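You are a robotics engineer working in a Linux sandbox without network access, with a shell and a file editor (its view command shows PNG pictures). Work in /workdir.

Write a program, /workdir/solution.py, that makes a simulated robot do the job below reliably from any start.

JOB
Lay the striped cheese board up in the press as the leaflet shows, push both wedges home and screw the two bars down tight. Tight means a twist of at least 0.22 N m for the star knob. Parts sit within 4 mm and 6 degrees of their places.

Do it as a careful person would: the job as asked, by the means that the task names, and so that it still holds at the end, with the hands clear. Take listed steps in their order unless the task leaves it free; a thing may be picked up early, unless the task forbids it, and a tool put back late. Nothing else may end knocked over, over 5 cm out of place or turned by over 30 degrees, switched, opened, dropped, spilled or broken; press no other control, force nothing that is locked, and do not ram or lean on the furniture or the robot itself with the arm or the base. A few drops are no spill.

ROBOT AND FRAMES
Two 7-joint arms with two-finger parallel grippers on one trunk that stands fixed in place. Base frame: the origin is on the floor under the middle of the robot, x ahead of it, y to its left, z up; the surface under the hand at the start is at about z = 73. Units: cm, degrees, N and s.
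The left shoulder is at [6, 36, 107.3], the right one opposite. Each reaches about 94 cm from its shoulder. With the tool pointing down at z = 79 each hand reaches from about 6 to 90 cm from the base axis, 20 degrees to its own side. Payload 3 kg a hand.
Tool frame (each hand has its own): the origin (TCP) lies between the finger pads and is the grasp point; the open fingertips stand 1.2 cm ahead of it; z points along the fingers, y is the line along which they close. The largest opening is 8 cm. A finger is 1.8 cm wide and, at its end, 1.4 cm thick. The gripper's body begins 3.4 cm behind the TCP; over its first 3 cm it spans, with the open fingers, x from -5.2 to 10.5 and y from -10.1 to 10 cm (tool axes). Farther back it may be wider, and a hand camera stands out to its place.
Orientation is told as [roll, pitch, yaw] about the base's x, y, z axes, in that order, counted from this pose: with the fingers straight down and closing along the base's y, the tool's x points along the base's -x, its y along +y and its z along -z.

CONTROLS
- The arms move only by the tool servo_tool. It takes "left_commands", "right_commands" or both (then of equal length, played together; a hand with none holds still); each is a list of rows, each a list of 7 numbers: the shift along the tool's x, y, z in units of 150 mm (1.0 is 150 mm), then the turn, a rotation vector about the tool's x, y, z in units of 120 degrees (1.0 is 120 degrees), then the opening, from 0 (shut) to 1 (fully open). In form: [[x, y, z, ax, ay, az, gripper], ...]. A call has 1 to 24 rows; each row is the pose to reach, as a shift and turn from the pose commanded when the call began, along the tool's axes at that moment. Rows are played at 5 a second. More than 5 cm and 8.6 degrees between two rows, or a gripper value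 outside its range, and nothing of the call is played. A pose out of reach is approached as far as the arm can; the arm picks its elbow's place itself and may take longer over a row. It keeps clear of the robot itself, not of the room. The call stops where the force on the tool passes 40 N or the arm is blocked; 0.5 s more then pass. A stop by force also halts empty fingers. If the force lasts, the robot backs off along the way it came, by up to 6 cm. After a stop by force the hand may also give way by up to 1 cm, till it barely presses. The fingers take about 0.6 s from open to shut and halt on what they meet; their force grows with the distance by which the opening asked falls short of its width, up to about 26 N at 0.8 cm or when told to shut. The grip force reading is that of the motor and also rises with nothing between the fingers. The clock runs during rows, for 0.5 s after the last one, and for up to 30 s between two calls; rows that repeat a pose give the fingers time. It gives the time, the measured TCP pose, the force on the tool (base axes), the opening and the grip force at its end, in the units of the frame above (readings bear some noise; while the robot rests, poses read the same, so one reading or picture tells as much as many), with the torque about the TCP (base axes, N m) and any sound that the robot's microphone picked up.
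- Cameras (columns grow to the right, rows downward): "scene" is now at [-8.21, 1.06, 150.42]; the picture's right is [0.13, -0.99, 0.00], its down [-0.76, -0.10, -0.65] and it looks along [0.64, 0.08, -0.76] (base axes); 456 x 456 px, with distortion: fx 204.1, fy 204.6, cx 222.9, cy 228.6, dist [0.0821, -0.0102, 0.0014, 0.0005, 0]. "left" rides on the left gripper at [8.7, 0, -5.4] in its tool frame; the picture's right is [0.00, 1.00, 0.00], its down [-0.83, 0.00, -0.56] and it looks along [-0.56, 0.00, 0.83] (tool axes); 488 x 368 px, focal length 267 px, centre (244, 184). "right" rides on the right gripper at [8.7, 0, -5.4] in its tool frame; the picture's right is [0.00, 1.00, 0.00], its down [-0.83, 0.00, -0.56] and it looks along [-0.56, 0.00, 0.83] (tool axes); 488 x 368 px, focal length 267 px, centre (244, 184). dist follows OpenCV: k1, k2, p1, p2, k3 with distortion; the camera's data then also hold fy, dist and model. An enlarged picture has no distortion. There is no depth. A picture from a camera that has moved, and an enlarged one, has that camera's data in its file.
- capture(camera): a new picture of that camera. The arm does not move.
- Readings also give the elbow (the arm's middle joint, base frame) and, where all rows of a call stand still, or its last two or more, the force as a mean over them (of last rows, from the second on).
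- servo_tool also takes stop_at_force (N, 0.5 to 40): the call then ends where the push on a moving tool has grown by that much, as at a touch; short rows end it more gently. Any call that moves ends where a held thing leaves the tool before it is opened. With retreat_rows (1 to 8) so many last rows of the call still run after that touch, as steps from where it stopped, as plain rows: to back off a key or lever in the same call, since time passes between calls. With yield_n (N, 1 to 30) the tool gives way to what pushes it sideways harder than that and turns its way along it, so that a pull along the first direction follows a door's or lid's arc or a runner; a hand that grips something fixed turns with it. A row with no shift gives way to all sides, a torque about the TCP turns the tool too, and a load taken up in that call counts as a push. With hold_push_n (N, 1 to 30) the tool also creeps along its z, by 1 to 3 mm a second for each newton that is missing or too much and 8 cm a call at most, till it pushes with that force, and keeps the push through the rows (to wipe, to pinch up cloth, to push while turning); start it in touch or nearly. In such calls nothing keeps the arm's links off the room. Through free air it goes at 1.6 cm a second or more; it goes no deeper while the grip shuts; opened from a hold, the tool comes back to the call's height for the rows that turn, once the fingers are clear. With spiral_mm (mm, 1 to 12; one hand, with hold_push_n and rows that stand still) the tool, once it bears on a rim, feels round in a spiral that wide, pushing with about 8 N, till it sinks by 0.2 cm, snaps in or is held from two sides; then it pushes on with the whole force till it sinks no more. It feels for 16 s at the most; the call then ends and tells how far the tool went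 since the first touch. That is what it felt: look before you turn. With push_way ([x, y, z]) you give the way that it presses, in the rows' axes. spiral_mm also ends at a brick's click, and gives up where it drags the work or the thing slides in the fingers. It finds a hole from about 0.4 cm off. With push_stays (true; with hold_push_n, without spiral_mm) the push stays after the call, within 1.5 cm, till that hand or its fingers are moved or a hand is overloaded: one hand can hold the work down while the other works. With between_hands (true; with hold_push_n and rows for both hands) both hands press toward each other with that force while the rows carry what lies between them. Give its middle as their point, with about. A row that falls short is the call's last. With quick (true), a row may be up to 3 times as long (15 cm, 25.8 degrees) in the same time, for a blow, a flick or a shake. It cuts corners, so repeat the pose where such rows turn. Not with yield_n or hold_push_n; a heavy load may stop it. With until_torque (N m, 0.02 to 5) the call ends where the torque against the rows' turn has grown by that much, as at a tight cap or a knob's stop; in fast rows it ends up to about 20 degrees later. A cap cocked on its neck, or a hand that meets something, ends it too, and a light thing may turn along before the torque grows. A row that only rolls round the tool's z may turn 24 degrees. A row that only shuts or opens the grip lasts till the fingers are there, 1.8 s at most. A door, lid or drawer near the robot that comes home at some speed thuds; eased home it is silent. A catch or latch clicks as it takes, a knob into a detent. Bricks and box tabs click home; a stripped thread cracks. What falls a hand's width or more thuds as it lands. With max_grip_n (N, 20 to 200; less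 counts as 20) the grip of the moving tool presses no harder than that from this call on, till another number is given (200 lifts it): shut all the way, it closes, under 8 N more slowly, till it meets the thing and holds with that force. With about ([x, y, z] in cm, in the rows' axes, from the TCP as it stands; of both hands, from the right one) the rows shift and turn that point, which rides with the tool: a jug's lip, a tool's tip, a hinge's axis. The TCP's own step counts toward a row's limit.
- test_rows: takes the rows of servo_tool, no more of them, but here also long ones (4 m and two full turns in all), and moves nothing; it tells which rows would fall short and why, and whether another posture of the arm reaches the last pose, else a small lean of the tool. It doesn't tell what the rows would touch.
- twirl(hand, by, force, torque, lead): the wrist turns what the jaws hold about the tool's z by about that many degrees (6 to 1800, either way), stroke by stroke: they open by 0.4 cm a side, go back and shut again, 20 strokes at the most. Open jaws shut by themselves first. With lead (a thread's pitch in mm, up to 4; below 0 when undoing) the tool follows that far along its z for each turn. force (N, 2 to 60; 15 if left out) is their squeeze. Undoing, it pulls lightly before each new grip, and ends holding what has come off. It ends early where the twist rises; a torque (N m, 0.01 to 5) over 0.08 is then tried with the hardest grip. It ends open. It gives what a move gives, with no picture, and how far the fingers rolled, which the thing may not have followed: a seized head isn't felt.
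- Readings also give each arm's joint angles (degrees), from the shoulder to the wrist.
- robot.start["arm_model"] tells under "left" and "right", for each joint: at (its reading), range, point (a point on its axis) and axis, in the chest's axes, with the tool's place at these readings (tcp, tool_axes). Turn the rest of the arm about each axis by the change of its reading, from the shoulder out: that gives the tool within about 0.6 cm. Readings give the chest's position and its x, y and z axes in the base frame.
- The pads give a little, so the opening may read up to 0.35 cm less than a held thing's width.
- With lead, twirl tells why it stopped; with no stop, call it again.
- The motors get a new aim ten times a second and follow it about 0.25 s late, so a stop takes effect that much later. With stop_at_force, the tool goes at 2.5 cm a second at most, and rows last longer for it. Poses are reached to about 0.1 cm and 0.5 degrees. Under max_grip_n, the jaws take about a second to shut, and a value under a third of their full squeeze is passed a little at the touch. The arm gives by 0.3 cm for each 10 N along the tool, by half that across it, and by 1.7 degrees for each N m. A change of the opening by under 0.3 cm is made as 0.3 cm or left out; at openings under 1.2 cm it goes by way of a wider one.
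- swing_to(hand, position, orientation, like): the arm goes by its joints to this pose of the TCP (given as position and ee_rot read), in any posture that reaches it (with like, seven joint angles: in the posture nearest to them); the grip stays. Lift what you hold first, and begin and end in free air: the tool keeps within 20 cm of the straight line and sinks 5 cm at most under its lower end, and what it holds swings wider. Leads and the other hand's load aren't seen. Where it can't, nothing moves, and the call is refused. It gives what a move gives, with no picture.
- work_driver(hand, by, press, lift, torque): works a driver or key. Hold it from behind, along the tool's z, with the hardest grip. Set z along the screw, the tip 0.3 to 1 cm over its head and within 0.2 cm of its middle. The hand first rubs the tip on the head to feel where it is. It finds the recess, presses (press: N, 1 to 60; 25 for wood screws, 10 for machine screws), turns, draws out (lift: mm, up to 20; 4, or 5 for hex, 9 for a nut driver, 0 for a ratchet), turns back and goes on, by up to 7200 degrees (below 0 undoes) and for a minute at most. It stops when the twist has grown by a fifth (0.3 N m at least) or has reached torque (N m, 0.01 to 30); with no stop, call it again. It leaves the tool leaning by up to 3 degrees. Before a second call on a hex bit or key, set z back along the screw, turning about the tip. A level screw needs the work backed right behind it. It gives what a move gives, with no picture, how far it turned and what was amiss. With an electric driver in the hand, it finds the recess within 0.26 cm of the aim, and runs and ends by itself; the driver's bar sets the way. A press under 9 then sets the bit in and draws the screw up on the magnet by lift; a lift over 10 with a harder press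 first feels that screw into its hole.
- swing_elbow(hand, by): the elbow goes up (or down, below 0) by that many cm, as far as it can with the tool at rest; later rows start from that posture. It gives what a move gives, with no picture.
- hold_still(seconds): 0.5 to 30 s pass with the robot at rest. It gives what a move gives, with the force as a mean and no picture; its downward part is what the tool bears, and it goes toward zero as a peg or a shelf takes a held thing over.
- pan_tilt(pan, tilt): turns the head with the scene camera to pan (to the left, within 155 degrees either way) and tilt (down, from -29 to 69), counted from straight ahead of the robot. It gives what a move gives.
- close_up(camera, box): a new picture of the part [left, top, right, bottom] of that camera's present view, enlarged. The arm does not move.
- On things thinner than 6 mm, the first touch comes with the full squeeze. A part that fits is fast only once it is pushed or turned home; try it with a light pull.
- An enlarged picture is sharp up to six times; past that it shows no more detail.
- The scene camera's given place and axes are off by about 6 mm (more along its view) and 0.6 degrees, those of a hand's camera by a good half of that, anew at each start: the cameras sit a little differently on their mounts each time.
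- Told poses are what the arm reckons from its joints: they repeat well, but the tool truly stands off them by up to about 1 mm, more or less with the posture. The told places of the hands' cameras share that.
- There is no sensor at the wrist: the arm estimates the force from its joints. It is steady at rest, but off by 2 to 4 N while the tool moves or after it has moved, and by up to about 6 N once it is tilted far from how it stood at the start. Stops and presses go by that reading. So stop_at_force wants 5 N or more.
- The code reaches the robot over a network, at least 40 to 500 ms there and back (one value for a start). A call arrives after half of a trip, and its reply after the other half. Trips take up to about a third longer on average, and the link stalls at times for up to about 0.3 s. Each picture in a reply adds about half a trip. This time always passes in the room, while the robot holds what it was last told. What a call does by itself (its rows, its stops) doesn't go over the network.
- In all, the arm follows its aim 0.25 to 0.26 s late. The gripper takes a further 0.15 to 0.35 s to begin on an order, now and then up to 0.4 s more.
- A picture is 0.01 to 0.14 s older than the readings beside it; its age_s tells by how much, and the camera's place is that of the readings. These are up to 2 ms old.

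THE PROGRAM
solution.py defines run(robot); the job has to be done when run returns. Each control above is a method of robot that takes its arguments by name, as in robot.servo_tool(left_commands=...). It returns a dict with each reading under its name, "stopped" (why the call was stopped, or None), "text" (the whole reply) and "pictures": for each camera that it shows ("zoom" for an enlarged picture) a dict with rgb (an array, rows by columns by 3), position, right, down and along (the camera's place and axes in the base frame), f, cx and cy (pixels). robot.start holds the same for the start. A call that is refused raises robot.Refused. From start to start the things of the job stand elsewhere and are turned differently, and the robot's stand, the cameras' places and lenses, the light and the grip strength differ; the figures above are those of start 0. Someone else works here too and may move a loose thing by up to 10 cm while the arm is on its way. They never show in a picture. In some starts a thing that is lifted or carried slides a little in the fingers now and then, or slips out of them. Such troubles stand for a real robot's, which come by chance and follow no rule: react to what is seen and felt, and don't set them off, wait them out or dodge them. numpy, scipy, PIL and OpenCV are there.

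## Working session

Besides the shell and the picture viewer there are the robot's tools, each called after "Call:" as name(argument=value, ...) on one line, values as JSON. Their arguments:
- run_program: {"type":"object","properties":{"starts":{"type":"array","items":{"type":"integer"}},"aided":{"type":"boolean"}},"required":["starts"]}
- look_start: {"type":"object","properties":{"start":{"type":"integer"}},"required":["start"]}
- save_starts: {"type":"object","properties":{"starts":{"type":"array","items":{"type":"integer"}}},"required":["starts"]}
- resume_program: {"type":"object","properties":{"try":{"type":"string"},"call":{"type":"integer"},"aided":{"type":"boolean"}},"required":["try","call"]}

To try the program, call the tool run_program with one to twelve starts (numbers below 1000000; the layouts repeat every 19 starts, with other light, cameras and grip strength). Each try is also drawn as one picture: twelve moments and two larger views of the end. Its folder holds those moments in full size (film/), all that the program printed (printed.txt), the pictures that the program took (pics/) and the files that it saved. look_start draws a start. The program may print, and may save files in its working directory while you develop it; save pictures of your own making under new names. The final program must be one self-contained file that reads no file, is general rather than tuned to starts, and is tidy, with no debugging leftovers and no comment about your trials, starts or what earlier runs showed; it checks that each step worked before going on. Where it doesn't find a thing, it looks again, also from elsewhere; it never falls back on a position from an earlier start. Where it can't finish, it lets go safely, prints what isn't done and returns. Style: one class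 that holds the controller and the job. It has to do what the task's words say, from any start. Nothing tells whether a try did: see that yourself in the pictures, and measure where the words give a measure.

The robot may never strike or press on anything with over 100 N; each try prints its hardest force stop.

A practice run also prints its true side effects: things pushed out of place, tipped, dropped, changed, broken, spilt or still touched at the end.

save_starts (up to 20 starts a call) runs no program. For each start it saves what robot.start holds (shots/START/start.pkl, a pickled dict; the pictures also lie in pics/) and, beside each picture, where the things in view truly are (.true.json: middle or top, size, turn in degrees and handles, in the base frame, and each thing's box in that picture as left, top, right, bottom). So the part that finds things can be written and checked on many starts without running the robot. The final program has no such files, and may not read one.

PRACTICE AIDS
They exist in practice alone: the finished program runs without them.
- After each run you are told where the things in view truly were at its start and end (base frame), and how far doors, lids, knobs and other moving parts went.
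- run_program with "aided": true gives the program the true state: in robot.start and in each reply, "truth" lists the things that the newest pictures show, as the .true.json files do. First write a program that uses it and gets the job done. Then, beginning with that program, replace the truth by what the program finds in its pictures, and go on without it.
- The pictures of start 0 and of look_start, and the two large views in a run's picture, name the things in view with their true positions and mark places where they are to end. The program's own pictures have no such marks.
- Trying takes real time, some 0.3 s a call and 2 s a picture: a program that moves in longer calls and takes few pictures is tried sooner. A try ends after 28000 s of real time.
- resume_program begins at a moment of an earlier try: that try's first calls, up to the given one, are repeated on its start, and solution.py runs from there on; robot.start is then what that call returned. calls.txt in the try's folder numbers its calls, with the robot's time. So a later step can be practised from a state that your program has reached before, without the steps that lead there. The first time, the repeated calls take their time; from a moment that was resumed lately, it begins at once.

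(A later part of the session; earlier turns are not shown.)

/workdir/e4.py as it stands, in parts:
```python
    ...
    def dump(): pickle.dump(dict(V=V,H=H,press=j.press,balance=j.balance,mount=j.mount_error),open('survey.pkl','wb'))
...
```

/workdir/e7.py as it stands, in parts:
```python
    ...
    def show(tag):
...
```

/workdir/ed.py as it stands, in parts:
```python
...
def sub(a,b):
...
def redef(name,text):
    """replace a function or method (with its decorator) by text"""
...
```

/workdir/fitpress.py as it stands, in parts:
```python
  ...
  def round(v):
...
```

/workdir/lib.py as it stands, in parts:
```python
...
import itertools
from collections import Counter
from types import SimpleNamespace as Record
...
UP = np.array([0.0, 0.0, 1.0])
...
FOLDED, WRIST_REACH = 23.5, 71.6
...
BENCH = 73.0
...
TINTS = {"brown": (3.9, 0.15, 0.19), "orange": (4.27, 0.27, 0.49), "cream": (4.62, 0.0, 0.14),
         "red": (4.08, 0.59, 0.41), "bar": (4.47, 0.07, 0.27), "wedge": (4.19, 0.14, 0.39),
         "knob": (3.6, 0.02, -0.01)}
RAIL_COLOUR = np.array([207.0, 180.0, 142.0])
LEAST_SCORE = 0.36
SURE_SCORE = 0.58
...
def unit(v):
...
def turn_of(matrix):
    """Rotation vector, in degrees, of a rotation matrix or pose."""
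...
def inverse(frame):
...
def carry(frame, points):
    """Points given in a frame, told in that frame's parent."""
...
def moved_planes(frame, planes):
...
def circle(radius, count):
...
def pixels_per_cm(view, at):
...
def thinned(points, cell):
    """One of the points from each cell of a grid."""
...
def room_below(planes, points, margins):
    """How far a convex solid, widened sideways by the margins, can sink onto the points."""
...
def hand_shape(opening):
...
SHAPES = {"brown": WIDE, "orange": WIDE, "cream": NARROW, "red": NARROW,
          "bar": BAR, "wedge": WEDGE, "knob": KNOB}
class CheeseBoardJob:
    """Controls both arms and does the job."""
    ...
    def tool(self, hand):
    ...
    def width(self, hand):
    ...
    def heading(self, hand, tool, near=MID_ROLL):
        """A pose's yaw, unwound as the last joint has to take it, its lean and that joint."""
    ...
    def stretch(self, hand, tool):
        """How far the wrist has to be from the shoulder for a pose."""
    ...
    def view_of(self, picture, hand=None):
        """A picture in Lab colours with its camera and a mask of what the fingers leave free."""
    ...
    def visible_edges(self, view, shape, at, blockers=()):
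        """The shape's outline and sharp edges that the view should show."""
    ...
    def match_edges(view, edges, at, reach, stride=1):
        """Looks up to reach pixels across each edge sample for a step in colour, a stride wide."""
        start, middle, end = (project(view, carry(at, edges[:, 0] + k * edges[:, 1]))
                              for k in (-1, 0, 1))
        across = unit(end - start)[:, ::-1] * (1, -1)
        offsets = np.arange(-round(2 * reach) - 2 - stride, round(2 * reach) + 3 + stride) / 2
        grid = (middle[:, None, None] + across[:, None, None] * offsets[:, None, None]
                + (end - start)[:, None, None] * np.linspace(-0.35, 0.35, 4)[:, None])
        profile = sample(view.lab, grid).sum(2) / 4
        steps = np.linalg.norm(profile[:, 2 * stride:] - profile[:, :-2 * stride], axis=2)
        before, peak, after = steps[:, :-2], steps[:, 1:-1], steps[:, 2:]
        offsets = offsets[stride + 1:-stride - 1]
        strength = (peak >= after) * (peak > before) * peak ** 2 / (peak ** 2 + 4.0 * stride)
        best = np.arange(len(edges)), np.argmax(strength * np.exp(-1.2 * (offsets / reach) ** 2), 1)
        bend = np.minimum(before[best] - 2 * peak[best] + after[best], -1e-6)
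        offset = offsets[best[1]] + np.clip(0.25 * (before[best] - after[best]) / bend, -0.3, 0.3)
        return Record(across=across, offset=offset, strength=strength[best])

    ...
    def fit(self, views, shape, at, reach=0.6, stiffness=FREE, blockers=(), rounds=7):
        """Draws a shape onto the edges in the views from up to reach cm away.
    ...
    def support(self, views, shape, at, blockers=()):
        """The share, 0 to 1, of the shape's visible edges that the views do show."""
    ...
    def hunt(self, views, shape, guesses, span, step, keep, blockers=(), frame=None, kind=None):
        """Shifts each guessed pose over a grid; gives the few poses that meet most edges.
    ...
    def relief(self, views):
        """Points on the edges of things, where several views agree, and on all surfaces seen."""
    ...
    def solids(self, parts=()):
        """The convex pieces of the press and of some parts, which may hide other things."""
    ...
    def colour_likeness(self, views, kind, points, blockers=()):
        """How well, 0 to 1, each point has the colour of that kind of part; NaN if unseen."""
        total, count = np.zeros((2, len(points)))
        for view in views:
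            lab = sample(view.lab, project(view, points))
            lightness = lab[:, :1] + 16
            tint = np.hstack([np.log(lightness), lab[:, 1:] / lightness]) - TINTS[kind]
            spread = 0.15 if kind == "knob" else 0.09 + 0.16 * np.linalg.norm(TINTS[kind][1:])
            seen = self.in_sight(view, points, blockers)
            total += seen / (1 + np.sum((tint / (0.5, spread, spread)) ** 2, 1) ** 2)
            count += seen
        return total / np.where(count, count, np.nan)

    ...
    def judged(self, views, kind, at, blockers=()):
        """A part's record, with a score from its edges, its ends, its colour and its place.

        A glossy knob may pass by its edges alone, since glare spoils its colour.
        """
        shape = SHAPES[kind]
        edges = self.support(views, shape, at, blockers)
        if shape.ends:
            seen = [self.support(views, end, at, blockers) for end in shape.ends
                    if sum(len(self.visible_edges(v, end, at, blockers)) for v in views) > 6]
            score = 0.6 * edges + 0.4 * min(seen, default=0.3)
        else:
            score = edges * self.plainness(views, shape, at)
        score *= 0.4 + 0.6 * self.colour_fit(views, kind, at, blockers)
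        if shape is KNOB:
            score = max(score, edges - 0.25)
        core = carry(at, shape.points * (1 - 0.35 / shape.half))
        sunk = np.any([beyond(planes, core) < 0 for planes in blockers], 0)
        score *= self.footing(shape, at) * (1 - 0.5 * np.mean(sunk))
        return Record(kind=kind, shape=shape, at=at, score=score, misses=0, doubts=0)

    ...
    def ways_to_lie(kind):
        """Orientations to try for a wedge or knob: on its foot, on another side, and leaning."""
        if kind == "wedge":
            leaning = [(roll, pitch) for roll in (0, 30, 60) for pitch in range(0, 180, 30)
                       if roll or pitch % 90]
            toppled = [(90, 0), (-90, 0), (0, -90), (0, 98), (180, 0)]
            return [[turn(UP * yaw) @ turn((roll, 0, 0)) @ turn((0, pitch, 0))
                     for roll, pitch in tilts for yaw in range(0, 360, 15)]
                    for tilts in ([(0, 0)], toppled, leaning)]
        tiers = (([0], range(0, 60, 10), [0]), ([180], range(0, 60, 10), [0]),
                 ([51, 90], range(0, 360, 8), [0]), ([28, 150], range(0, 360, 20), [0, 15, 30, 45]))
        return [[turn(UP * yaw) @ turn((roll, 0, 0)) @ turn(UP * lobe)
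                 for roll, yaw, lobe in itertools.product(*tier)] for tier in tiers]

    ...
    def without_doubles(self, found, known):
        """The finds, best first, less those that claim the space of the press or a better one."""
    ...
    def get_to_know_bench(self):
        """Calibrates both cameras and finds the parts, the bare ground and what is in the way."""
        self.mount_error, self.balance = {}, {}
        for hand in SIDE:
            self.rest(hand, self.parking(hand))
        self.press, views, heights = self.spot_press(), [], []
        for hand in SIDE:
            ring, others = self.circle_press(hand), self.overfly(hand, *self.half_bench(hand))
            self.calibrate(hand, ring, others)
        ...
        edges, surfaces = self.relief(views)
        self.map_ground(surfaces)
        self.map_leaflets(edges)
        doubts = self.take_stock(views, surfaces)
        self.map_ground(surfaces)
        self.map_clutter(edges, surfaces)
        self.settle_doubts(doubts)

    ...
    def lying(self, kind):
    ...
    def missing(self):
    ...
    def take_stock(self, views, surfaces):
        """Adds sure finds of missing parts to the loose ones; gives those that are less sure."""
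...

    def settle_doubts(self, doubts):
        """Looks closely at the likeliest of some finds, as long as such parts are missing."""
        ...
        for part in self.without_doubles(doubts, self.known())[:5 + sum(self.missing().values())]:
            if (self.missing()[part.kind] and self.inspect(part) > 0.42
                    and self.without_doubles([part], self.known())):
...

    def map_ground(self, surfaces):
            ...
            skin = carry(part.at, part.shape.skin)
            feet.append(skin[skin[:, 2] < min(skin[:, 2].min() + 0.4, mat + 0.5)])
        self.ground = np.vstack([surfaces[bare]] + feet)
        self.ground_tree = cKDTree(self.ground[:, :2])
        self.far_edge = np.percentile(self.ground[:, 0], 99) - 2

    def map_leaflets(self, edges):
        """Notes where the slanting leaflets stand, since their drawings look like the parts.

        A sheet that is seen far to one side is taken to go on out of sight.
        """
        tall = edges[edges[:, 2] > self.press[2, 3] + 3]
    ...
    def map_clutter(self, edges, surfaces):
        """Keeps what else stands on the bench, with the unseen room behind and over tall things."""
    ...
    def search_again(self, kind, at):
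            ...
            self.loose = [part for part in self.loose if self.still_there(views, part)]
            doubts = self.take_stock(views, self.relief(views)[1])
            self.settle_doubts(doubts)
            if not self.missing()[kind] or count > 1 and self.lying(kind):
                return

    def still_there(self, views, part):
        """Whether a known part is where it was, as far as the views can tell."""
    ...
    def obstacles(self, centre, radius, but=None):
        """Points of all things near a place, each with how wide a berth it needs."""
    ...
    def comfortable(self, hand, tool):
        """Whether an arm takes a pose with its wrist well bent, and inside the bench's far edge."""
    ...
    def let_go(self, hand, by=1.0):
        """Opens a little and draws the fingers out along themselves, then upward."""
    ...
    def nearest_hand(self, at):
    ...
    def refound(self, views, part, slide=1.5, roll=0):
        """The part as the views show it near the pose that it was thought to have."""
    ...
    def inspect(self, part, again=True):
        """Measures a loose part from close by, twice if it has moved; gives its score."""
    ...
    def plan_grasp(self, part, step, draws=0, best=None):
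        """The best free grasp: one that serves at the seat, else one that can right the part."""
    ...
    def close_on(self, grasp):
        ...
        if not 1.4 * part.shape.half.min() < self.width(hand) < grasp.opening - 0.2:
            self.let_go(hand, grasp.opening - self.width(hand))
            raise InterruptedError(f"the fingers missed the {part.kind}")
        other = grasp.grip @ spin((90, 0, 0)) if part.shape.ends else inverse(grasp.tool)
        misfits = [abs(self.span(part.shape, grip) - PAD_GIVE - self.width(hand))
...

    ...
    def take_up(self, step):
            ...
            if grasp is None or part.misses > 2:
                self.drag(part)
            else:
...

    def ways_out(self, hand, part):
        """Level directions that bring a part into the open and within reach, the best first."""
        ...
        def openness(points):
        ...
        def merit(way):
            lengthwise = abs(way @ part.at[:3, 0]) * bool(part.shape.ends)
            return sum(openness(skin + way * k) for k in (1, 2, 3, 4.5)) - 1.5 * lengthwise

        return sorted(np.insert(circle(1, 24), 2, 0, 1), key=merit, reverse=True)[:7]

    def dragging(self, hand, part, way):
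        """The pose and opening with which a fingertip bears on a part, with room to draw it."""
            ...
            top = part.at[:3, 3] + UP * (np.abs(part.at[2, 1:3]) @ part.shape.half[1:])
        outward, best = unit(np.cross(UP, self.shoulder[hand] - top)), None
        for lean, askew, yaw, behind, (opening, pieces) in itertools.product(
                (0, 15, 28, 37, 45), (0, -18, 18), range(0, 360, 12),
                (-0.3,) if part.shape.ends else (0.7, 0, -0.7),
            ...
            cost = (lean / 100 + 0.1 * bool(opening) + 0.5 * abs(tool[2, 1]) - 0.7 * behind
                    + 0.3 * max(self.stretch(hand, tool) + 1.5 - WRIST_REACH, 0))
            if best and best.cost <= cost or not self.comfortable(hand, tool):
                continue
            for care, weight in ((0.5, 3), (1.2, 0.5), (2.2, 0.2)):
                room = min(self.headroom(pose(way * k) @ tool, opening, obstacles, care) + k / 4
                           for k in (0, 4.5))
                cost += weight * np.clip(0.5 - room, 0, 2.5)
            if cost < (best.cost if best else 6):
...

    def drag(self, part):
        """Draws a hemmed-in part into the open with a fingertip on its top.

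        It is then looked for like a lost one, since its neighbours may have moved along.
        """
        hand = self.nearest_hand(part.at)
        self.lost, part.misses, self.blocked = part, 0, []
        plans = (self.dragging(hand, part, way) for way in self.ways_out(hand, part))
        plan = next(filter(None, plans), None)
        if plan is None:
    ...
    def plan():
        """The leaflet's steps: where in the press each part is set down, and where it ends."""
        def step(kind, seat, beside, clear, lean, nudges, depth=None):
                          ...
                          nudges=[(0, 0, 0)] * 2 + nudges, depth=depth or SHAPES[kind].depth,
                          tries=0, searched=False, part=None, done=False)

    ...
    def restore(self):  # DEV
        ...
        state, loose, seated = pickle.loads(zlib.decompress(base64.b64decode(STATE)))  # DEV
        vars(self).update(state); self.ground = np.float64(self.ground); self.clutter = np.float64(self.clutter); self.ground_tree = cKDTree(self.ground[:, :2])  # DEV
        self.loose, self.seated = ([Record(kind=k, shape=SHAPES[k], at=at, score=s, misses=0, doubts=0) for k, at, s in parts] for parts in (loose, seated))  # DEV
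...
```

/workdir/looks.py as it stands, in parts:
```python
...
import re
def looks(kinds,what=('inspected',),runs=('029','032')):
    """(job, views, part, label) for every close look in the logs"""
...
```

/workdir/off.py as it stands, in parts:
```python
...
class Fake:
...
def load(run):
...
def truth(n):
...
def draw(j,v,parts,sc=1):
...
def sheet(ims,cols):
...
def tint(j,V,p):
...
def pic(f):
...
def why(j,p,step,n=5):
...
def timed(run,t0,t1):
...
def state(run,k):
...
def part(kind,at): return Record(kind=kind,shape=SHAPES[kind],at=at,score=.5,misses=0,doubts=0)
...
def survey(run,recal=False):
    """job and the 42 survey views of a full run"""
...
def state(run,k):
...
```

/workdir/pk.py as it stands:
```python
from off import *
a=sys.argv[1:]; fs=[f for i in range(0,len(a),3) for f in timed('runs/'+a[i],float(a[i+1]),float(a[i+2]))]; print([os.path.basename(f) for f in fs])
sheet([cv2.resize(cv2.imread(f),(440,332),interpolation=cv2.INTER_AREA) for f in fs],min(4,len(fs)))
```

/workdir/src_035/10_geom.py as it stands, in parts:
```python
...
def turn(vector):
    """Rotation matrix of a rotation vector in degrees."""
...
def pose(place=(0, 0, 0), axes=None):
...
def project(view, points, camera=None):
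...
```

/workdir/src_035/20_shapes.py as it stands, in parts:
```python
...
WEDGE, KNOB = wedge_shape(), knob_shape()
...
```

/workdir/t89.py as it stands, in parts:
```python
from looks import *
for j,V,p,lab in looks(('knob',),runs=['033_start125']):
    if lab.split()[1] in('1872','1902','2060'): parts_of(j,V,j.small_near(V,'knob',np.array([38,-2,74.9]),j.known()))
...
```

```bash
cd /workdir && sed -n '/^def hidden_by/,/^def /p;/^def prism/,/^def /p;/^def thinned/,/^def /p' src/10_geom.py src/20_shapes.py; cat > t101.py <<'E'
from looks import *
ims=[]
for i,(j,V,p,lab) in enumerate(looks(('knob','wedge'),runs=('028','029','032','033','035'))):
    if i not in (565,861,434): continue
    F=[j.fit(V,KNOB,pose(np.r_[p.at[:2,3]+d,75.6],turn(UP*yaw)@turn((51,0,0))@turn(UP*lobe)),.5) for yaw in range(0,360,10) for lobe in (0,20,40) for d in ((0,0),(0,.3),(0,-.3))]
    S=[j.support(V,KNOB,f) for f in F]; at=F[np.argmax(S)]; print(i,max(S),at[:3,3],at[:3,2],np.degrees(np.arctan2(at[2,1],at[2,0]))%60)
    for v in V:
        c=project(v,at[None,:3,3])[0].astype(int)*3; ims.append(cv2.convertScaleAbs(cv2.copyMakeBorder(draw(j,v,[part('knob',at)],3),250,250,250,250,0)[c[1]:c[1]+500,c[0]:c[0]+500],alpha=1.7))
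sheet(ims[::2]+ims[1::2],3)
E
python3 t101.py
```

```text
def prism(outline, low, high, axes=(0, 1, 2), spacing=1.0):
    """An anticlockwise outline drawn out from low to high along the last of the axes."""
    ends = [np.column_stack([outline, np.full(len(outline), z)]) for z in (low, high)]
    sides = unit(np.cross(np.roll(ends[0], -1, 0) - ends[0], UP))
    edges = []
    for i, side in enumerate(sides):
        j = (i + 1) % len(sides)
        for a, b, other in ((ends[0][i], ends[0][j], -UP), (ends[1][i], ends[1][j], UP),
                            (ends[0][i], ends[1][i], sides[i - 1])):
            edges += edge_samples(a, b, side, other, spacing)
    order = np.argsort(axes)
    points = np.vstack(ends)[:, order]
    return Record(edges=np.array(edges)[..., order], solids=[planes_of(points)], points=points)


def block(low, high, spacing=1.0):
def hidden_by(planes, eye, points):
    """Which of the points a convex solid hides from the eye."""
    at_eye = planes[:, :3] @ eye + planes[:, 3] + 0.03
    slope = points @ planes[:, :3].T + planes[:, 3] + 0.03 - at_eye
    slope[np.abs(slope) < 1e-9] = 1e-9
    crossing = -at_eye / slope
    enter = np.where(slope < 0, crossing, 0).max(1)
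    leave = np.where(slope > 0, crossing, 1).min(1)
    return np.maximum(enter, 0) < np.minimum(leave, 1)


def project(view, points, camera=None):
def thinned(points, cell):
    """One of the points from each cell of a grid."""
    cells = np.round(points / cell).astype(np.int64) @ (1 << 40, 1 << 20, 1)
    return points[np.unique(cells, return_index=True)[1]]


def off_lines(points, lines):
434 0.5336551221431021 [92.13 28.66 75.66] [ 0.72 -0.28  0.63] 5.846267372289304
565 0.48050628586117516 [93.43 34.46 75.62] [-0.81  0.16  0.57] 59.7952963058954
861 0.7080877633644137 [63.42 30.08 75.63] [-0.39  0.67  0.64] 7.358871951824014
```

View /workdir/m.png

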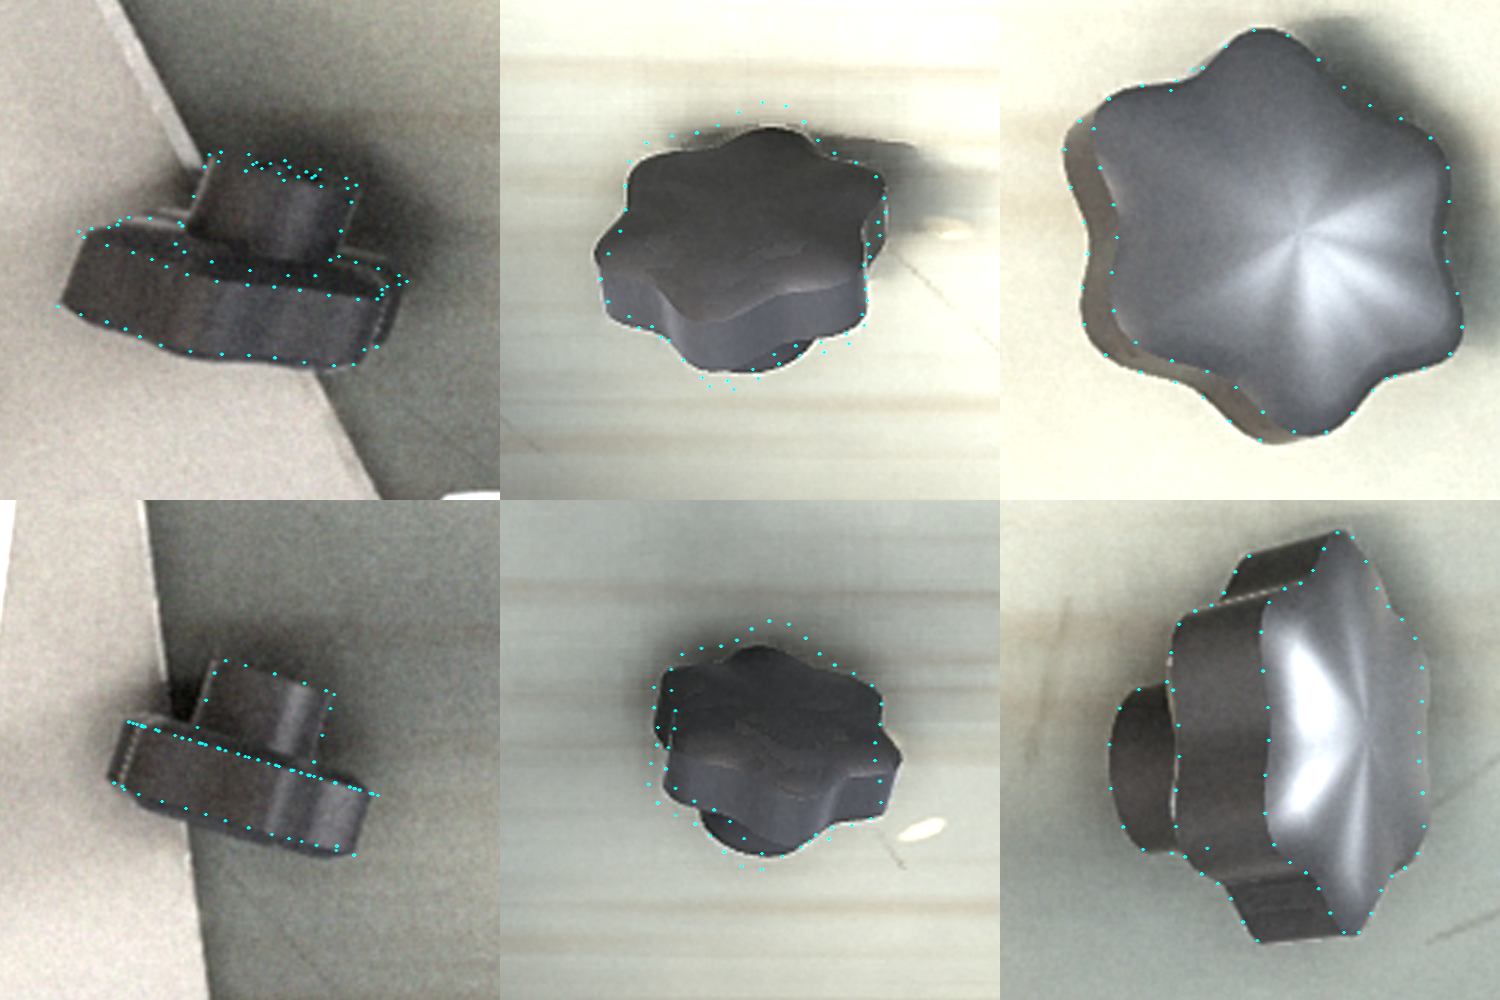

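```bash
cd /workdir && cat > t102.py <<'E'
from looks import *
for i,(j,V,p,lab) in enumerate(looks(('knob','wedge'),runs=('028','029','032','033','035'))):
    if i not in (565,861,434): continue
    roll=85 if i==565 else 51
    F=[j.fit(V,KNOB,pose(np.r_[p.at[:2,3]+d,75.6+.4*(i==565)],turn(UP*yaw)@turn((roll,0,0))@turn(UP*lobe)),.5) for yaw in range(0,360,10) for lobe in (0,30) for d in ((0,0),(0.4,0),(0,-.3))]
    S=[j.support(V,KNOB,f) for f in F]; at=F[np.argmax(S)]; print(i,max(S),at[:3,3],at[:3,2],np.degrees(np.arctan2(at[2,1],at[2,0]))%60,[round(pixels_per_cm(v,at)) for v in V])
    err=lambda g:min(np.linalg.norm(turn_of(inverse(at@t)@g)) for t in KNOB.twins)
    for kind in ('knob',None):
      G=[pose(p.at[:3,3],a) for a in j.ways_to_lie('knob')[2]]
      for span,step in (((2,2,.8),.4),((.9,.9,.45),.15)):
        G=j.hunt(V,KNOB,G,span,step,999,(),kind=kind); e=np.array([err(g) for g in G]); print('  ',kind,step,[(int(k),int(e[k]),(G[k]-at)[:3,3]) for k in np.argsort(e)[:3]])
E
python3 t102.py | sed 's/array//g'
```

```text
434 0.5126518328020008 [92.09 28.66 75.78] [ 0.69 -0.29  0.66] 54.74989736431509 [20, 23]
   knob 0.4 [(63, 19, ([1.55, 0.14, 0.03])), (14, 19, ([-0.05, -0.66, -0.37])), (43, 22, ([1.55, 0.14, 0.03]))]
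   knob 0.15 [(62, 19, ([ 2.  ,  0.29, -0.42])), (7, 19, ([-0.2 , -0.51, -0.07])), (81, 22, ([ 0.65, -0.16,  0.18]))]
   None 0.4 [(62, 19, ([-0.05, -2.26, -1.17])), (12, 19, ([-0.05, -0.66, -0.37])), (48, 22, ([1.55, 0.14, 0.03]))]
   None 0.15 [(70, 19, ([ 0.55, -1.96, -1.47])), (5, 19, ([-0.2 , -0.51, -0.07])), (81, 22, ([ 2.15,  0.29, -0.42]))]
565 0.7185238216227162 [93.3  34.57 76.13] [-1.    0.07 -0.  ] 1.5175830227566536 [23, 20]
   knob 0.4 [(15, 28, ([ 0.35,  0.34, -0.95])), (22, 29, ([-0.05, -0.46, -0.15])), (23, 30, ([ 0.35,  0.34, -0.95]))]
   knob 0.15 [(46, 28, ([ 0.2 , -0.56, -0.65])), (27, 29, ([-0.2 , -0.31,  0.  ])), (33, 30, ([ 0.8 , -0.11, -1.4 ]))]
   None 0.4 [(16, 28, ([ 0.35,  0.34, -0.95])), (22, 29, ([-0.05, -0.46, -0.15])), (23, 30, ([ 0.35,  0.34, -1.35]))]
   None 0.15 [(44, 28, ([ 0.8 ,  0.79, -1.4 ])), (27, 29, ([-0.2 , -0.31,  0.  ])), (32, 30, ([ 0.95, -0.11, -1.5 ]))]
861 0.7061542926658044 [63.42 30.09 75.63] [-0.39  0.66  0.64] 7.543151114591694 [29, 29]
   knob 0.4 [(5, 17, ([0.05, 0.15, 0.09])), (1, 18, ([0.05, 0.55, 0.09])), (13, 19, ([ 0.85, -0.25, -1.11]))]
   knob 0.15 [(24, 17, ([ 0.65, -0.45, -0.36])), (7, 18, ([0.05, 0.4 , 0.39])), (1, 19, ([ 0.7 , -0.25, -0.81]))]
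   None 0.4 [(3, 17, ([0.05, 0.15, 0.09])), (1, 18, ([0.05, 0.55, 0.09])), (14, 19, ([ 0.45, -0.25, -1.11]))]
   None 0.15 [(30, 17, ([ 0.65, -0.45, -0.36])), (9, 18, ([0.05, 0.4 , 0.39])), (23, 19, ([ 0.75, -0.25, -0.81]))]
```

```bash
cd /workdir && cat > t98.py <<'E'
from off import *
D=pickle.load(open('ds0.pkl','rb'))+pickle.load(open('ds1.pkl','rb')); j=CheeseBoardJob(Fake(0))
def sup(views,shape,at,bl,power,mix,prior):
    S=[];A=[]
    for view in views:
        edges=j.visible_edges(view,shape,at,bl)
        if not len(edges): continue
        slack=max(1.3,.11*pixels_per_cm(view,at)); f=j.match_edges(view,edges,at,2*slack,int(1.45*slack))
        S.append(f.strength*np.exp(-(f.offset/slack)**2)); A.append(f.across)
    if not S: return 0
    S=np.concatenate(S); A=np.vstack(A); W=np.abs(A@circle(1,16)[:8].T)**power
    return (1-mix)*S.sum()/(len(S)+4)+mix*np.min(S@W/(W.sum(0)+prior))
VAR=[(4,0,1),(4,.5,1),(4,1,1),(8,1,1),(8,.5,1),(2,1,1)]
R=[]
for i,lab,V,items in D:
    V=[Record(**dict(v,lab=np.float32(v['lab']))) for v in V]
    for true,kind,at,bl in items:
        if true and i in(392,565,566,567,690,699,700,701,562,609) or i==182: continue
        R.append((true and i!=460,kind,i,[sup(V,SHAPES[kind],at,bl,*v) for v in VAR]))
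for kind in('knob','wedge'):
  for k,v in enumerate(VAR):
    T=sorted((r[3][k],r[2]) for r in R if r[0] and r[1]==kind); P=sorted((r[3][k],r[2]) for r in R if not r[0] and r[1]==kind)[::-1]
    print(kind,v,'T',' '.join('%.2f(%d)'%t for t in T[:4]),'%.2f %.2f'%(T[9][0],T[len(T)//2][0]),'| P',' '.join('%.2f(%d)'%t for t in P[:4]),'%.2f'%P[len(P)//10][0])
E
cat > p.py <<'E'
from ed import *
sub('''        steps = np.linalg.norm(profile[:, 2 * stride:] - profile[:, :-2 * stride], axis=2)
''','''        steps = np.linalg.norm(profile[:, 2 * stride:] - profile[:, :-2 * stride], axis=2)
        steps /= np.clip((profile[..., :1].mean(1) + 16) / 60, 0.5, 1)
''')
sub('''        """Looks up to reach pixels across each edge sample for a step in colour, a stride wide."""
''','''        """Looks up to reach pixels across each edge sample for a step in colour, a stride wide.

        In the shade, a smaller step counts as much.
        """
''')
sub('''                 ([51, 90], range(0, 360, 8), [0]), ([28, 150], range(0, 360, 20), [0, 15, 30, 45]))''',
'''                 ([51], range(0, 360, 10), [0, 15, 30, 45]), ([90], range(0, 360, 10), [0, 20, 40]),
                 ([28, 150], range(0, 360, 20), [0, 15, 30, 45]))''')
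E
python3 p.py; python3 t98.py | sed 's/0\././g'
```

```text
knob (4, 0, 1) T .63(561) .67(612) .70(368) .70(369) .72 .82 | P .74(197) .74(350) .67(869) .66(490) .52
knob (4, .5, 1) T .61(561) .63(612) .66(368) .68(369) .70 .80 | P .56(421) .55(197) .48(869) .47(546) .40
knob (4, 1, 1) T .59(561) .60(612) .62(368) .63(279) .67 .79 | P .46(421) .44(868) .41(546) .36(196) .31
knob (8, 1, 1) T .57(612) .58(561) .59(368) .61(279) .63 .77 | P .42(868) .37(546) .32(813) .30(448) .23
knob (8, .5, 1) T .60(561) .62(612) .65(368) .66(369) .68 .79 | P .46(869) .44(546) .44(868) .43(393) .37
knob (2, 1, 1) T .60(561) .62(612) .65(368) .66(279) .69 .80 | P .61(421) .46(868) .45(546) .42(197) .33
wedge (4, 0, 1) T .77(813) .78(751) .78(356) .80(361) .84 .85 | P .69(574) .68(253) .61(393) .59(827) .52
wedge (4, .5, 1) T .74(356) .75(813) .77(751) .77(280) .82 .83 | P .59(574) .48(253) .48(505) .46(420) .36
wedge (4, 1, 1) T .69(356) .70(280) .74(813) .74(738) .80 .81 | P .50(574) .42(505) .41(519) .36(575) .28
wedge (8, 1, 1) T .66(356) .68(280) .69(813) .72(751) .76 .78 | P .45(574) .33(519) .32(658) .29(420) .24
wedge (8, .5, 1) T .72(356) .73(813) .75(751) .76(361) .79 .81 | P .57(574) .46(253) .44(420) .43(393) .34
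wedge (2, 1, 1) T .74(280) .74(356) .76(751) .76(813) .82 .83 | P .51(574) .50(505) .45(519) .40(575) .30
```

```bash
cd /workdir && cat > p.py <<'E'
from ed import *
redef('support','''
    def support(self, views, shape, at, blockers=(), all_round=False):
        """The share, 0 to 1, of the shape's visible edges that the views do show.

        All round, it is the share among the edges of that direction which fares worst.
        """
        shares, ways = [np.zeros(4)], [circle(1, 8)[:4]]
        for view in views:
            edges = self.visible_edges(view, shape, at, blockers)
            if len(edges):
                slack = max(1.3, 0.11 * pixels_per_cm(view, at))
                found = self.match_edges(view, edges, at, 2 * slack, int(1.45 * slack))
                shares.append(found.strength * np.exp(-(found.offset / slack) ** 2))
                ways.append(found.across)
        weights = (np.vstack(ways) @ circle(1, 16)[:8].T) ** (4 if all_round else 0)
        return np.min(np.concatenate(shares) @ weights / weights.sum(0))
''')
sub('''        A glossy knob may pass by its edges alone, since glare spoils its colour.
''','''        A wedge or knob may pass by its edges alone, since shade and glare spoil its colour.
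''')
sub('''        edges = self.support(views, shape, at, blockers)
        if shape.ends:''','''        edges = self.support(views, shape, at, blockers, not shape.ends)
        if shape.ends:''')
sub('''        if shape is KNOB:
            score = max(score, edges - 0.25)''','''        if not shape.ends:
            score = max(score, edges - 0.14)''')
sub('''            spread = 0.15 if''','''            tint -= np.clip(tint[:, :1], -0.3, 0) * SHADING
            spread = 0.15 if''')
sub('''RAIL_COLOUR = ''','''SHADING = (1, 0.03, 0.15)
RAIL_COLOUR = ''')
sub('"wedge": (4.19, 0.14, 0.39)','"wedge": (4.22, 0.13, 0.37)')
sub('''            feet.append(skin[skin[:, 2] < min(skin[:, 2].min() + 0.4, mat + 0.5)])''',
'''            feet.append(thinned(skin[skin[:, 2] < min(skin[:, 2].min() + 0.4, mat + 0.5)], 1.0))''')
E
python3 p.py; grep -n "skin" src/20_shapes.py | head; cat > t103.py <<'E'
from off import *
import re
# survey regression: python3 t103.py runs...
for run in sys.argv[1:]:
    n=int(run.split('start')[1]); j,V=survey(run); t0=time.time(); old=j.loose; j.loose=[]; j.decoys=[]
    if not os.path.exists(run+'/rel.pkl'):
        E,S=j.relief(V); pickle.dump((E,S,[v.heights for v in V]),open(run+'/rel.pkl','wb'))
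    E,S,H=pickle.load(open(run+'/rel.pkl','rb'))
    for v,h in zip(V,H): v.heights=h
    t0=time.time(); j.map_ground(S); j.map_leaflets(E); D=j.take_stock(V,S); T=truth(n)
    def ok(p):
        if p.kind=='knob': return any(o.kind=='knob' and np.linalg.norm((o.at-p.at)[:2,3])<.8 for o in old) or '?'
        return any(t['kind']==p.kind and np.linalg.norm(p.at[:3,3]-t['centre'])<.8 for t in T)
    f=lambda p:'%s%s %.2f'%({True:'',False:'!',"?":'?'}[ok(p)],p.kind[:3],p.score)+('' if ok(p) is True else str(p.at[:3,3].round().astype(int)))
    print(run[5:],'%.0fs'%(time.time()-t0),'sure',len(j.loose),' '.join(f(p) for p in j.loose if not p.shape.ends or ok(p) is not True),'| miss',' '.join(k[:3] for k in j.missing().elements()),'|',' '.join(f(p) for p in j.without_doubles([d for d in D if j.missing()[d.kind]],j.loose)[:9]),flush=True)
E
time (python3 t103.py runs/035_start{117,120,121,122} > a.txt 2>&1 & python3 t103.py runs/035_start{124,127,137,144} > b.txt 2>&1; wait); cat a.txt b.txt | sed 's/0\././g'
```

```text
13:    press.skin = np.vstack([press.edges[:, 0], press.points, floor])
28:    skin = thinned(np.vstack([body.points, edges, edges * (1, 0, 1), edges * (1, 1, 0)]), 0.5)
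29:    return Record(**vars(body), skin=skin, hull=planes_of(corners(-np.array(half), half)),
035_start117 126s sure 19 kno .82 kno .79 kno .76 kno .63 wed .82 wed .81 | miss  | 
035_start120 103s sure 19 kno .83 kno .80 kno .77 kno .74 wed .82 wed .81 | miss  | 
035_start121 120s sure 18 kno .81 kno .80 kno .78 wed .76 wed .75 | miss kno | kno .54
035_start122 107s sure 19 kno .81 kno .81 kno .80 kno .74 wed .86 wed .83 | miss  | 
035_start124 66s sure 19 kno .74 kno .71 kno .69 kno .64 wed .76 wed .64 | miss  | 
035_start127 77s sure 18 kno .78 kno .77 kno .71 kno .71 wed .73 wed .69 | miss cre | !cre .37[82 -3 76]
035_start137 119s sure 19 kno .75 kno .70 kno .67 kno .64 wed .70 wed .69 | miss  | 
035_start144 104s sure 18 kno .82 kno .82 kno .79 wed .81 wed .78 | miss kno | kno .64
real	8m25.794s
user	15m8.669s
sys	0m1.437s
```

```bash
cd /workdir && cat > t104.py <<'E'
from off import *
j=state('runs/035_start127',9); step=j.plan()[9]
bar=[p for p in j.loose if p.kind=='bar' and p.at[1,3]>0][0]; bar.at=pose((39.29,12.39,74.2),turn(UP*-85))
p=part('cream',pose((43.54,15.73,73.67),turn(UP*86.5)@turn((90,0,0)))); j.loose.append(p)
print(j.plan_grasp(p,step)); why(j,p,step,3)
for P in (j.ground,j.clutter):
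    Q=P[(abs(P[:,1]-18)<8)&(P[:,0]>38)&(P[:,0]<50)]; print([(x,int((Q[:,0].round()==x).sum()),round(float(np.median(Q[Q[:,0].round()==x,2])),1)) for x in range(38,50) if (Q[:,0].round()==x).any()])
j=state('runs/035_start144',17); p=[p for p in j.loose if p.at[0,3]>90][0]; print(p.at[:3,3],j.far_edge); why(j,p,j.plan()[17],3)
for w in j.ways_out('left',p)[:4]:
    d=j.dragging('left',p,w); ob=j.obstacles(p.at[:3,3],34,p)
    if d: print(w,round(d.cost,2),d.opening,d.tool[:3,3],j.heading('left',d.tool)[:2],[np.array([room_below(moved_planes(d.tool,pl),ob.points,0*ob.berths) for _,pl in hand_shape(d.opening).solids]).round(1)],[carry(d.tool,hand_shape(d.opening).solids[k][0]).min(0) for k in(0,2)])
E
python3 t104.py | sed 's/array//g;s/np.float64//g'; python3 pk.py 035_start144 1546 1562 035_start144 2815 2816 035_start144 2870 2878
```

```text
None
108 comfortable
  -0.5 left -94 [-0. -0.  0.] 3 [40.25 16.37 75.4 ] [ inf  inf  inf  0.9  2.8  inf  inf  9.9 16.4]
  -0.6 right 86 [-0. -0.  0.] 1 [40.47 13.79 75.4 ] [ inf  0.4  inf  inf  2.8  inf  4.3  9.9 16.4]
  -0.6 left -94 [-0. -0.  0.] 3 [39.91 20.25 75.4 ] [ inf  inf  inf  1.9  2.8  inf  inf  9.9 16.4]
[(38, 16, 73.0), (39, 27, 73.0), (40, 12, 74.4), (41, 7, 73.0), (42, 11, 72.9), (46, 13, 74.4), (47, 67, 74.2), (48, 50, 74.4), (49, 18, 74.4)]
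[]
[94.14 32.95 75.28] 102.35827820825097
383 comfortable
  -2.2 left -67 [-25. -43.   0.] 4 [83.25 27.77 78.15] [ inf  inf  inf  inf -2.2  inf  inf  inf  inf]
  -2.5 left -67 [-25. -43.   0.] 4 [83.25 27.77 78.15] [ inf  inf  inf  inf -2.5  inf  inf  inf  inf]
  -2.7 left -67 [-25. -43.   0.] 0 [64.23 17.55 76.93] [inf inf inf inf inf inf inf inf inf]
[-0.71  0.71  0.  ] 2.88 8.0 [89.7  34.75 76.41] ((-108.00000000000003), ([ -5.12, -14.1 ,   0.  ])) [([inf, inf, inf, inf, inf, inf, inf, inf, inf])] [([92.95, 32.18, 76.26]), ([84.31, 34.98, 73.83])]
[-0.87  0.5   0.  ] 2.85 8.0 [89.59 34.6  76.41] ((-108.00000000000003), ([ -5.12, -14.1 ,   0.  ])) [([inf, inf, inf, inf, inf, inf, inf, inf, inf])] [([92.84, 32.03, 76.26]), ([84.2 , 34.83, 73.83])]
[-0.5   0.87  0.  ] 2.05 0 [94.19 33.48 78.09] ((-108.00000000000001), ([-12.64, -34.78,   0.  ])) [([inf, inf, inf, inf, inf, inf, inf, inf, inf])] [([93.57, 32.04, 77.1 ]), ([92.5 , 32.37, 76.26])]
[-0.97  0.26  0.  ] 2.95 8.0 [89.75 35.17 76.71] ((-108.00000000000001), ([  4.14, -14.42,   0.  ])) [([inf, inf, inf, inf, inf, inf, inf, inf, 1.6])] [([93.04, 32.56, 76.26]), ([84.35, 35.54, 74.24])]
['917_left.png', '919_zoom.png', '921_zoom.png', '1468_zoom.png']
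```

View /workdir/m.png

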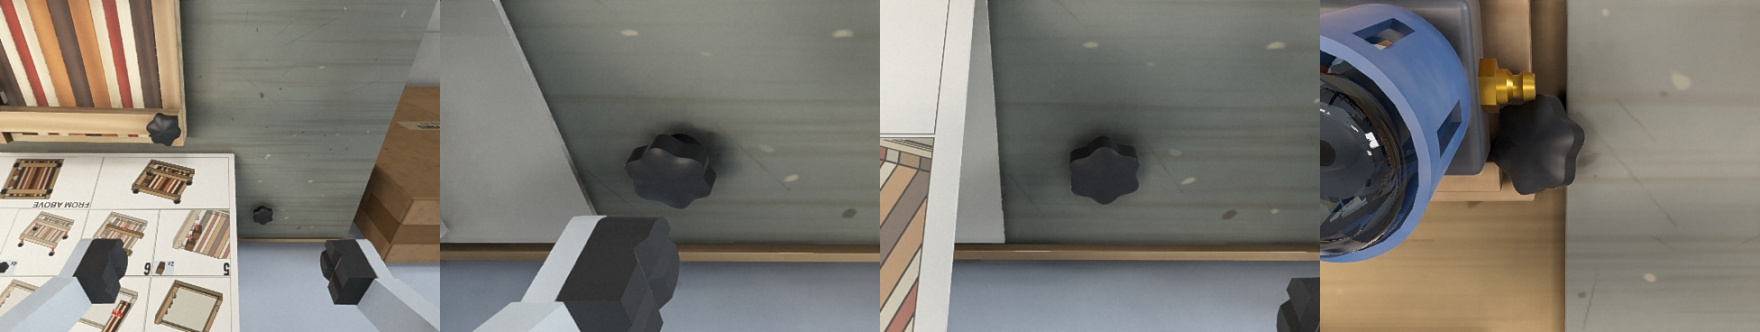

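```bash
cd /workdir && cat > p.py <<'E'
from ed import *
sub('''        self.ground_tree = cKDTree(self.ground[:, :2])
        self.far_edge = np.percentile(self.ground[:, 0], 99) - 2
''','''        self.ground_tree = cKDTree(self.ground[:, :2])

    def mend_ground(self, surfaces):
        """Puts newly seen ground in the place of what was mapped there before."""
        low = surfaces[np.abs(surfaces[:, 2] - BENCH - 0.6) < 1.4]
        unseen = cKDTree(low[:, :2]).query(self.ground[:, :2])[0] > 0.9
        self.map_ground(np.vstack([low, self.ground[unseen]]))
''')
sub('''        self.map_ground(surfaces)
        self.map_clutter(edges, surfaces)
        self.settle_doubts(doubts)
''','''        self.map_ground(surfaces)
        self.far_edge = np.percentile(self.ground[:, 0], 99) - 2
        self.map_clutter(edges, surfaces)
        self.settle_doubts(doubts, 0.52)
''')
sub('''    def settle_doubts(self, doubts):''','''    def settle_doubts(self, doubts, enough):''')
sub('''self.inspect(part) > 0.42''','''self.inspect(part) > enough''')
sub('''            doubts = self.take_stock(views, self.relief(views)[1])
            self.settle_doubts(doubts)
''','''            surfaces = self.relief(views)[1]
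            self.settle_doubts(self.take_stock(views, surfaces), 0.52 - 0.025 * count)
            self.mend_ground(surfaces)
''')
sub('''    def ways_out(self, hand, part):''','''    def ways_out(self, hand, part, whim):''')
sub('''            return sum(openness(skin + way * k) for k in (1, 2, 3, 4.5)) - 1.5 * lengthwise
''','''            return (sum(openness(skin + way * k) for k in (1, 2, 3, 4.5)) - 1.5 * lengthwise
                    + self.chance.uniform(0, 3 * whim))
''')
sub('''    def dragging(self, hand, part, way):''','''    def dragging(self, hand, part, way, whim):''')
sub('''                    + 0.3 * max(self.stretch(hand, tool) + 1.5 - WRIST_REACH, 0))
            if best and best.cost <= cost or not self.comfortable(hand, tool):
                continue
''','''                    + 0.3 * max(self.stretch(hand, tool) + 1.5 - WRIST_REACH, 0)
                    - fancies[lean, askew, opening])
            lowest = carry(tool, hand_shape(opening).fingers)[:, 2].min()
            if (best and best.cost <= cost or lowest < skin[:, 2].min() + 0.6
                    or not self.comfortable(hand, tool)):
                continue
''')
sub('''        outward, best = unit(np.cross(UP, self.shoulder[hand] - top)), None
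''','''        outward, best = unit(np.cross(UP, self.shoulder[hand] - top)), None
        fancies = defaultdict(lambda: self.chance.uniform(0, whim))
''')
sub('''    def drag(self, part):
        """Draws a hemmed-in part into the open with a fingertip on its top.
''','''    def drag(self, part, step):
        """Draws a hemmed-in part into the open with a fingertip on its top, in ever new ways.
''')
sub('''        hand = self.nearest_hand(part.at)
        self.lost, part.misses, self.blocked = part, 0, []
        plans = (self.dragging(hand, part, way) for way in self.ways_out(hand, part))
''','''        hand, whim = self.nearest_hand(part.at), np.clip(0.6 * (step.drags - 1), 0, 2.5)
        self.lost, part.misses, self.blocked = part, 0, []
        step.drags += 1
        plans = (self.dragging(hand, part, way, whim) for way in self.ways_out(hand, part, whim))
''')
sub('''                self.drag(part)''','''                self.drag(part, step)''')
sub('''tries=0, searched=False''','''tries=0, drags=0, searched=False''')
sub('''from collections import Counter''','''from collections import Counter, defaultdict''')
sub('''            self.let_go(hand, grasp.opening - self.width(hand))
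''','''            self.let_go(hand, grasp.opening - self.width(hand))
            part.doubts += 4 * (part.score < SURE_SCORE)
''')
E
python3 p.py; cat > t104.py <<'E'
from off import *
run='runs/035_start127'; j=state(run,9); step=j.plan()[9]; j.log=lambda *a:print(*[np.round(w,2) if isinstance(w,(float,np.floating,np.ndarray)) else w for w in a])
for t0,t1,h,at,yaw in ((698.5,717.5,'right',(46.01,18.33,73.65),90),(746,764.5,'left',(44.08,18.14,73.66),86.5),(788,805.5,'left',(43.54,15.73,73.67),86.5),(829,848.5,'left',(43.5,13.28,73.65),86.5)):
    V=[j.view_of(pic(f),h) for f in timed(run,t0,t1) if h in f]; j.loose=[p for p in j.loose if j.still_there(V,p) and p.kind!='cream']; S=j.relief(V)[1]; j.take_stock(V,S); j.mend_ground(S)
    p=j.lying('cream')[0]; p.at=pose(at,turn(UP*yaw)@turn((90,0,0))); g=j.plan_grasp(p,step); print(len(V),len(j.ground),g and g.cost)
    P=j.ground;Q=P[(abs(P[:,1]-18)<8)&(P[:,0]>38)&(P[:,0]<50)]; print([(x,int((Q[:,0].round()==x).sum()),round(float(np.median(Q[Q[:,0].round()==x,2])),1)) for x in range(38,50) if (Q[:,0].round()==x).any()])
j=state('runs/035_start144',17); p=[p for p in j.loose if p.at[0,3]>90][0]
for whim in (0,1,2.5):
  for w in j.ways_out('left',p,whim)[:2]:
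    d=j.dragging('left',p,w,whim)
    if d: print(whim,w,round(d.cost,2),d.opening,d.tool[:3,3],j.heading('left',d.tool)[:2])
E
python3 t104.py | sed 's/array//g;s/np.float64//g'
```

```text
Traceback (most recent call last):
  File "/workdir/t104.py", line 5, in <module>
    p=j.lying('cream')[0]; p.at=pose(at,turn(UP*yaw)@turn((90,0,0))); g=j.plan_grasp(p,step); print(len(V),len(j.ground),g and g.cost)
      ~~~~~~~~~~~~~~~~^^^
IndexError: list index out of range
```

```bash
cd /workdir && python3 -c "
from off import *
for a,b in((698.5,717.5),(746,764.5)): print([os.path.basename(f) for f in timed('runs/035_start127',a,b)])"; sed -i "s/    p=j.lying('cream')\[0\]; /    j.loose+=[] if j.lying('cream') else [part('cream',pose(at,turn(UP*yaw)@turn((90,0,0))))]; j.mend_ground(S); p=j.lying('cream')[0]; /; s/j.take_stock(V,S); j.mend_ground(S)/print([(d.kind,d.at[:3,3],round(d.score,2)) for d in j.take_stock(V,S)])/" t104.py; python3 t104.py | sed 's/array//g;s/np.float64//g'
```

```text
['500_right.png', '502_right.png', '504_right.png', '507_right.png', '509_right.png']
['525_left.png', '527_left.png', '529_left.png', '531_left.png', '533_left.png', '535_left.png']
[('cream', ([80.47, -3.22, 77.4 ]), (0.48))]
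5 7753 None
[(38, 16, 73.0), (39, 27, 73.0), (40, 12, 74.4), (41, 7, 73.0), (42, 11, 72.9), (45, 12, 73.0), (46, 12, 73.0), (47, 12, 73.0), (49, 18, 74.4)]
found cream [44.21 18.16 73.75] -93 102 0.81
found bar [39.7  12.42 74.1 ] -84 4 0.81
[]
6 7893 None
[(38, 6, 72.8), (39, 10, 72.9), (40, 10, 73.0), (41, 6, 73.0), (43, 9, 72.8), (44, 12, 73.1), (45, 5, 73.1), (47, 41, 74.4), (48, 28, 74.4), (49, 20, 74.4)]
found cream [43.62 15.76 73.7 ] 87 82 0.76
[]
5 7747 31.77481605409623
[(38, 6, 72.8), (39, 10, 72.9), (40, 10, 73.0), (41, 7, 73.0), (42, 3, 72.8), (43, 11, 72.9), (44, 11, 73.0), (45, 11, 73.2), (46, 14, 73.0), (47, 43, 73.0), (48, 27, 74.4), (49, 17, 74.4)]
found bar [39.28 12.39 74.12] 95 1 0.81
found cream [43.63 13.27 73.73] 86 75 0.78
[]
6 7838 38.57679185908579
[(38, 6, 72.9), (39, 11, 72.9), (40, 9, 73.0), (41, 5, 73.0), (43, 12, 72.8), (44, 7, 73.1), (45, 1, 74.4), (46, 1, 74.4), (47, 31, 73.0), (48, 50, 74.4), (49, 30, 74.4)]
0 [-0.71  0.71  0.  ] 3.22 0 [93.98 32.77 78.18] ((-95.99999999999999), ([-12.64, -34.78,   0.  ]))
0 [-0.87  0.5   0.  ] 3.19 0 [93.87 32.62 78.18] ((-96.00000000000001), ([-12.64, -34.78,   0.  ]))
1 [-0.87  0.5   0.  ] 3.07 0 [93.87 32.62 78.18] ((-96.00000000000001), ([-12.64, -34.78,   0.  ]))
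1 [-0.71  0.71  0.  ] 2.36 0 [93.98 32.77 78.18] ((-95.99999999999999), ([-12.64, -34.78,   0.  ]))
2.5 [-0.71  0.71  0.  ] 2.19 0 [93.72 32.86 78.24] ((-96.0), ([-15.37, -42.29,   0.  ]))
2.5 [-0.87  0.5   0.  ] 1.19 0 [93.87 32.62 78.18] ((-96.00000000000001), ([-12.64, -34.78,   0.  ]))
```

```bash
cd /workdir && cat > p.py <<'E'
from ed import *
sub('0.52 - 0.025 * count)','0.52 - 0.018 * count)')
E
python3 p.py; cat > t105.py <<'E'
from looks import *
n=0; lo={}
for j,V,p,lab in looks(tuple(TINTS),what=('inspected','confirm'),runs=sys.argv[1:]):
    if not V or '035_start124' in lab and float(lab.split()[1])>1500 or '033_start125' in lab and p.score<.3 and n%4: n+=1; continue
    n+=1; old,at=p.score,p.at.copy(); j.look_twice=lambda *a:V; j.truth_error=lambda p:''; j.decoys=[]
    if 'confirm' in lab: q=j.refound(V,p)
    else: j.inspect(p,False); q=p
    d=np.linalg.norm((q.at-at)[:3,3])
    if q.score<.56 or old<.5 or d>.6: print(lab.replace('_start','_').replace('inspected','i').replace('confirm','c'),at[:3,3].round().astype(int),'%.2f>%.2f'%(old,q.score),'d%.1f'%d,flush=True)
print(n)
E
time (python3 t105.py 029 033 > a.txt 2>&1 & python3 t105.py 032 035 > b.txt 2>&1; wait); cat a.txt b.txt | sed 's/0\././g; s/  */ /g' | paste - - 
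```

```text
Still running in the background as job /tmp/bash_jobs.1000/7890ac2aa202 (pid 6759).
```

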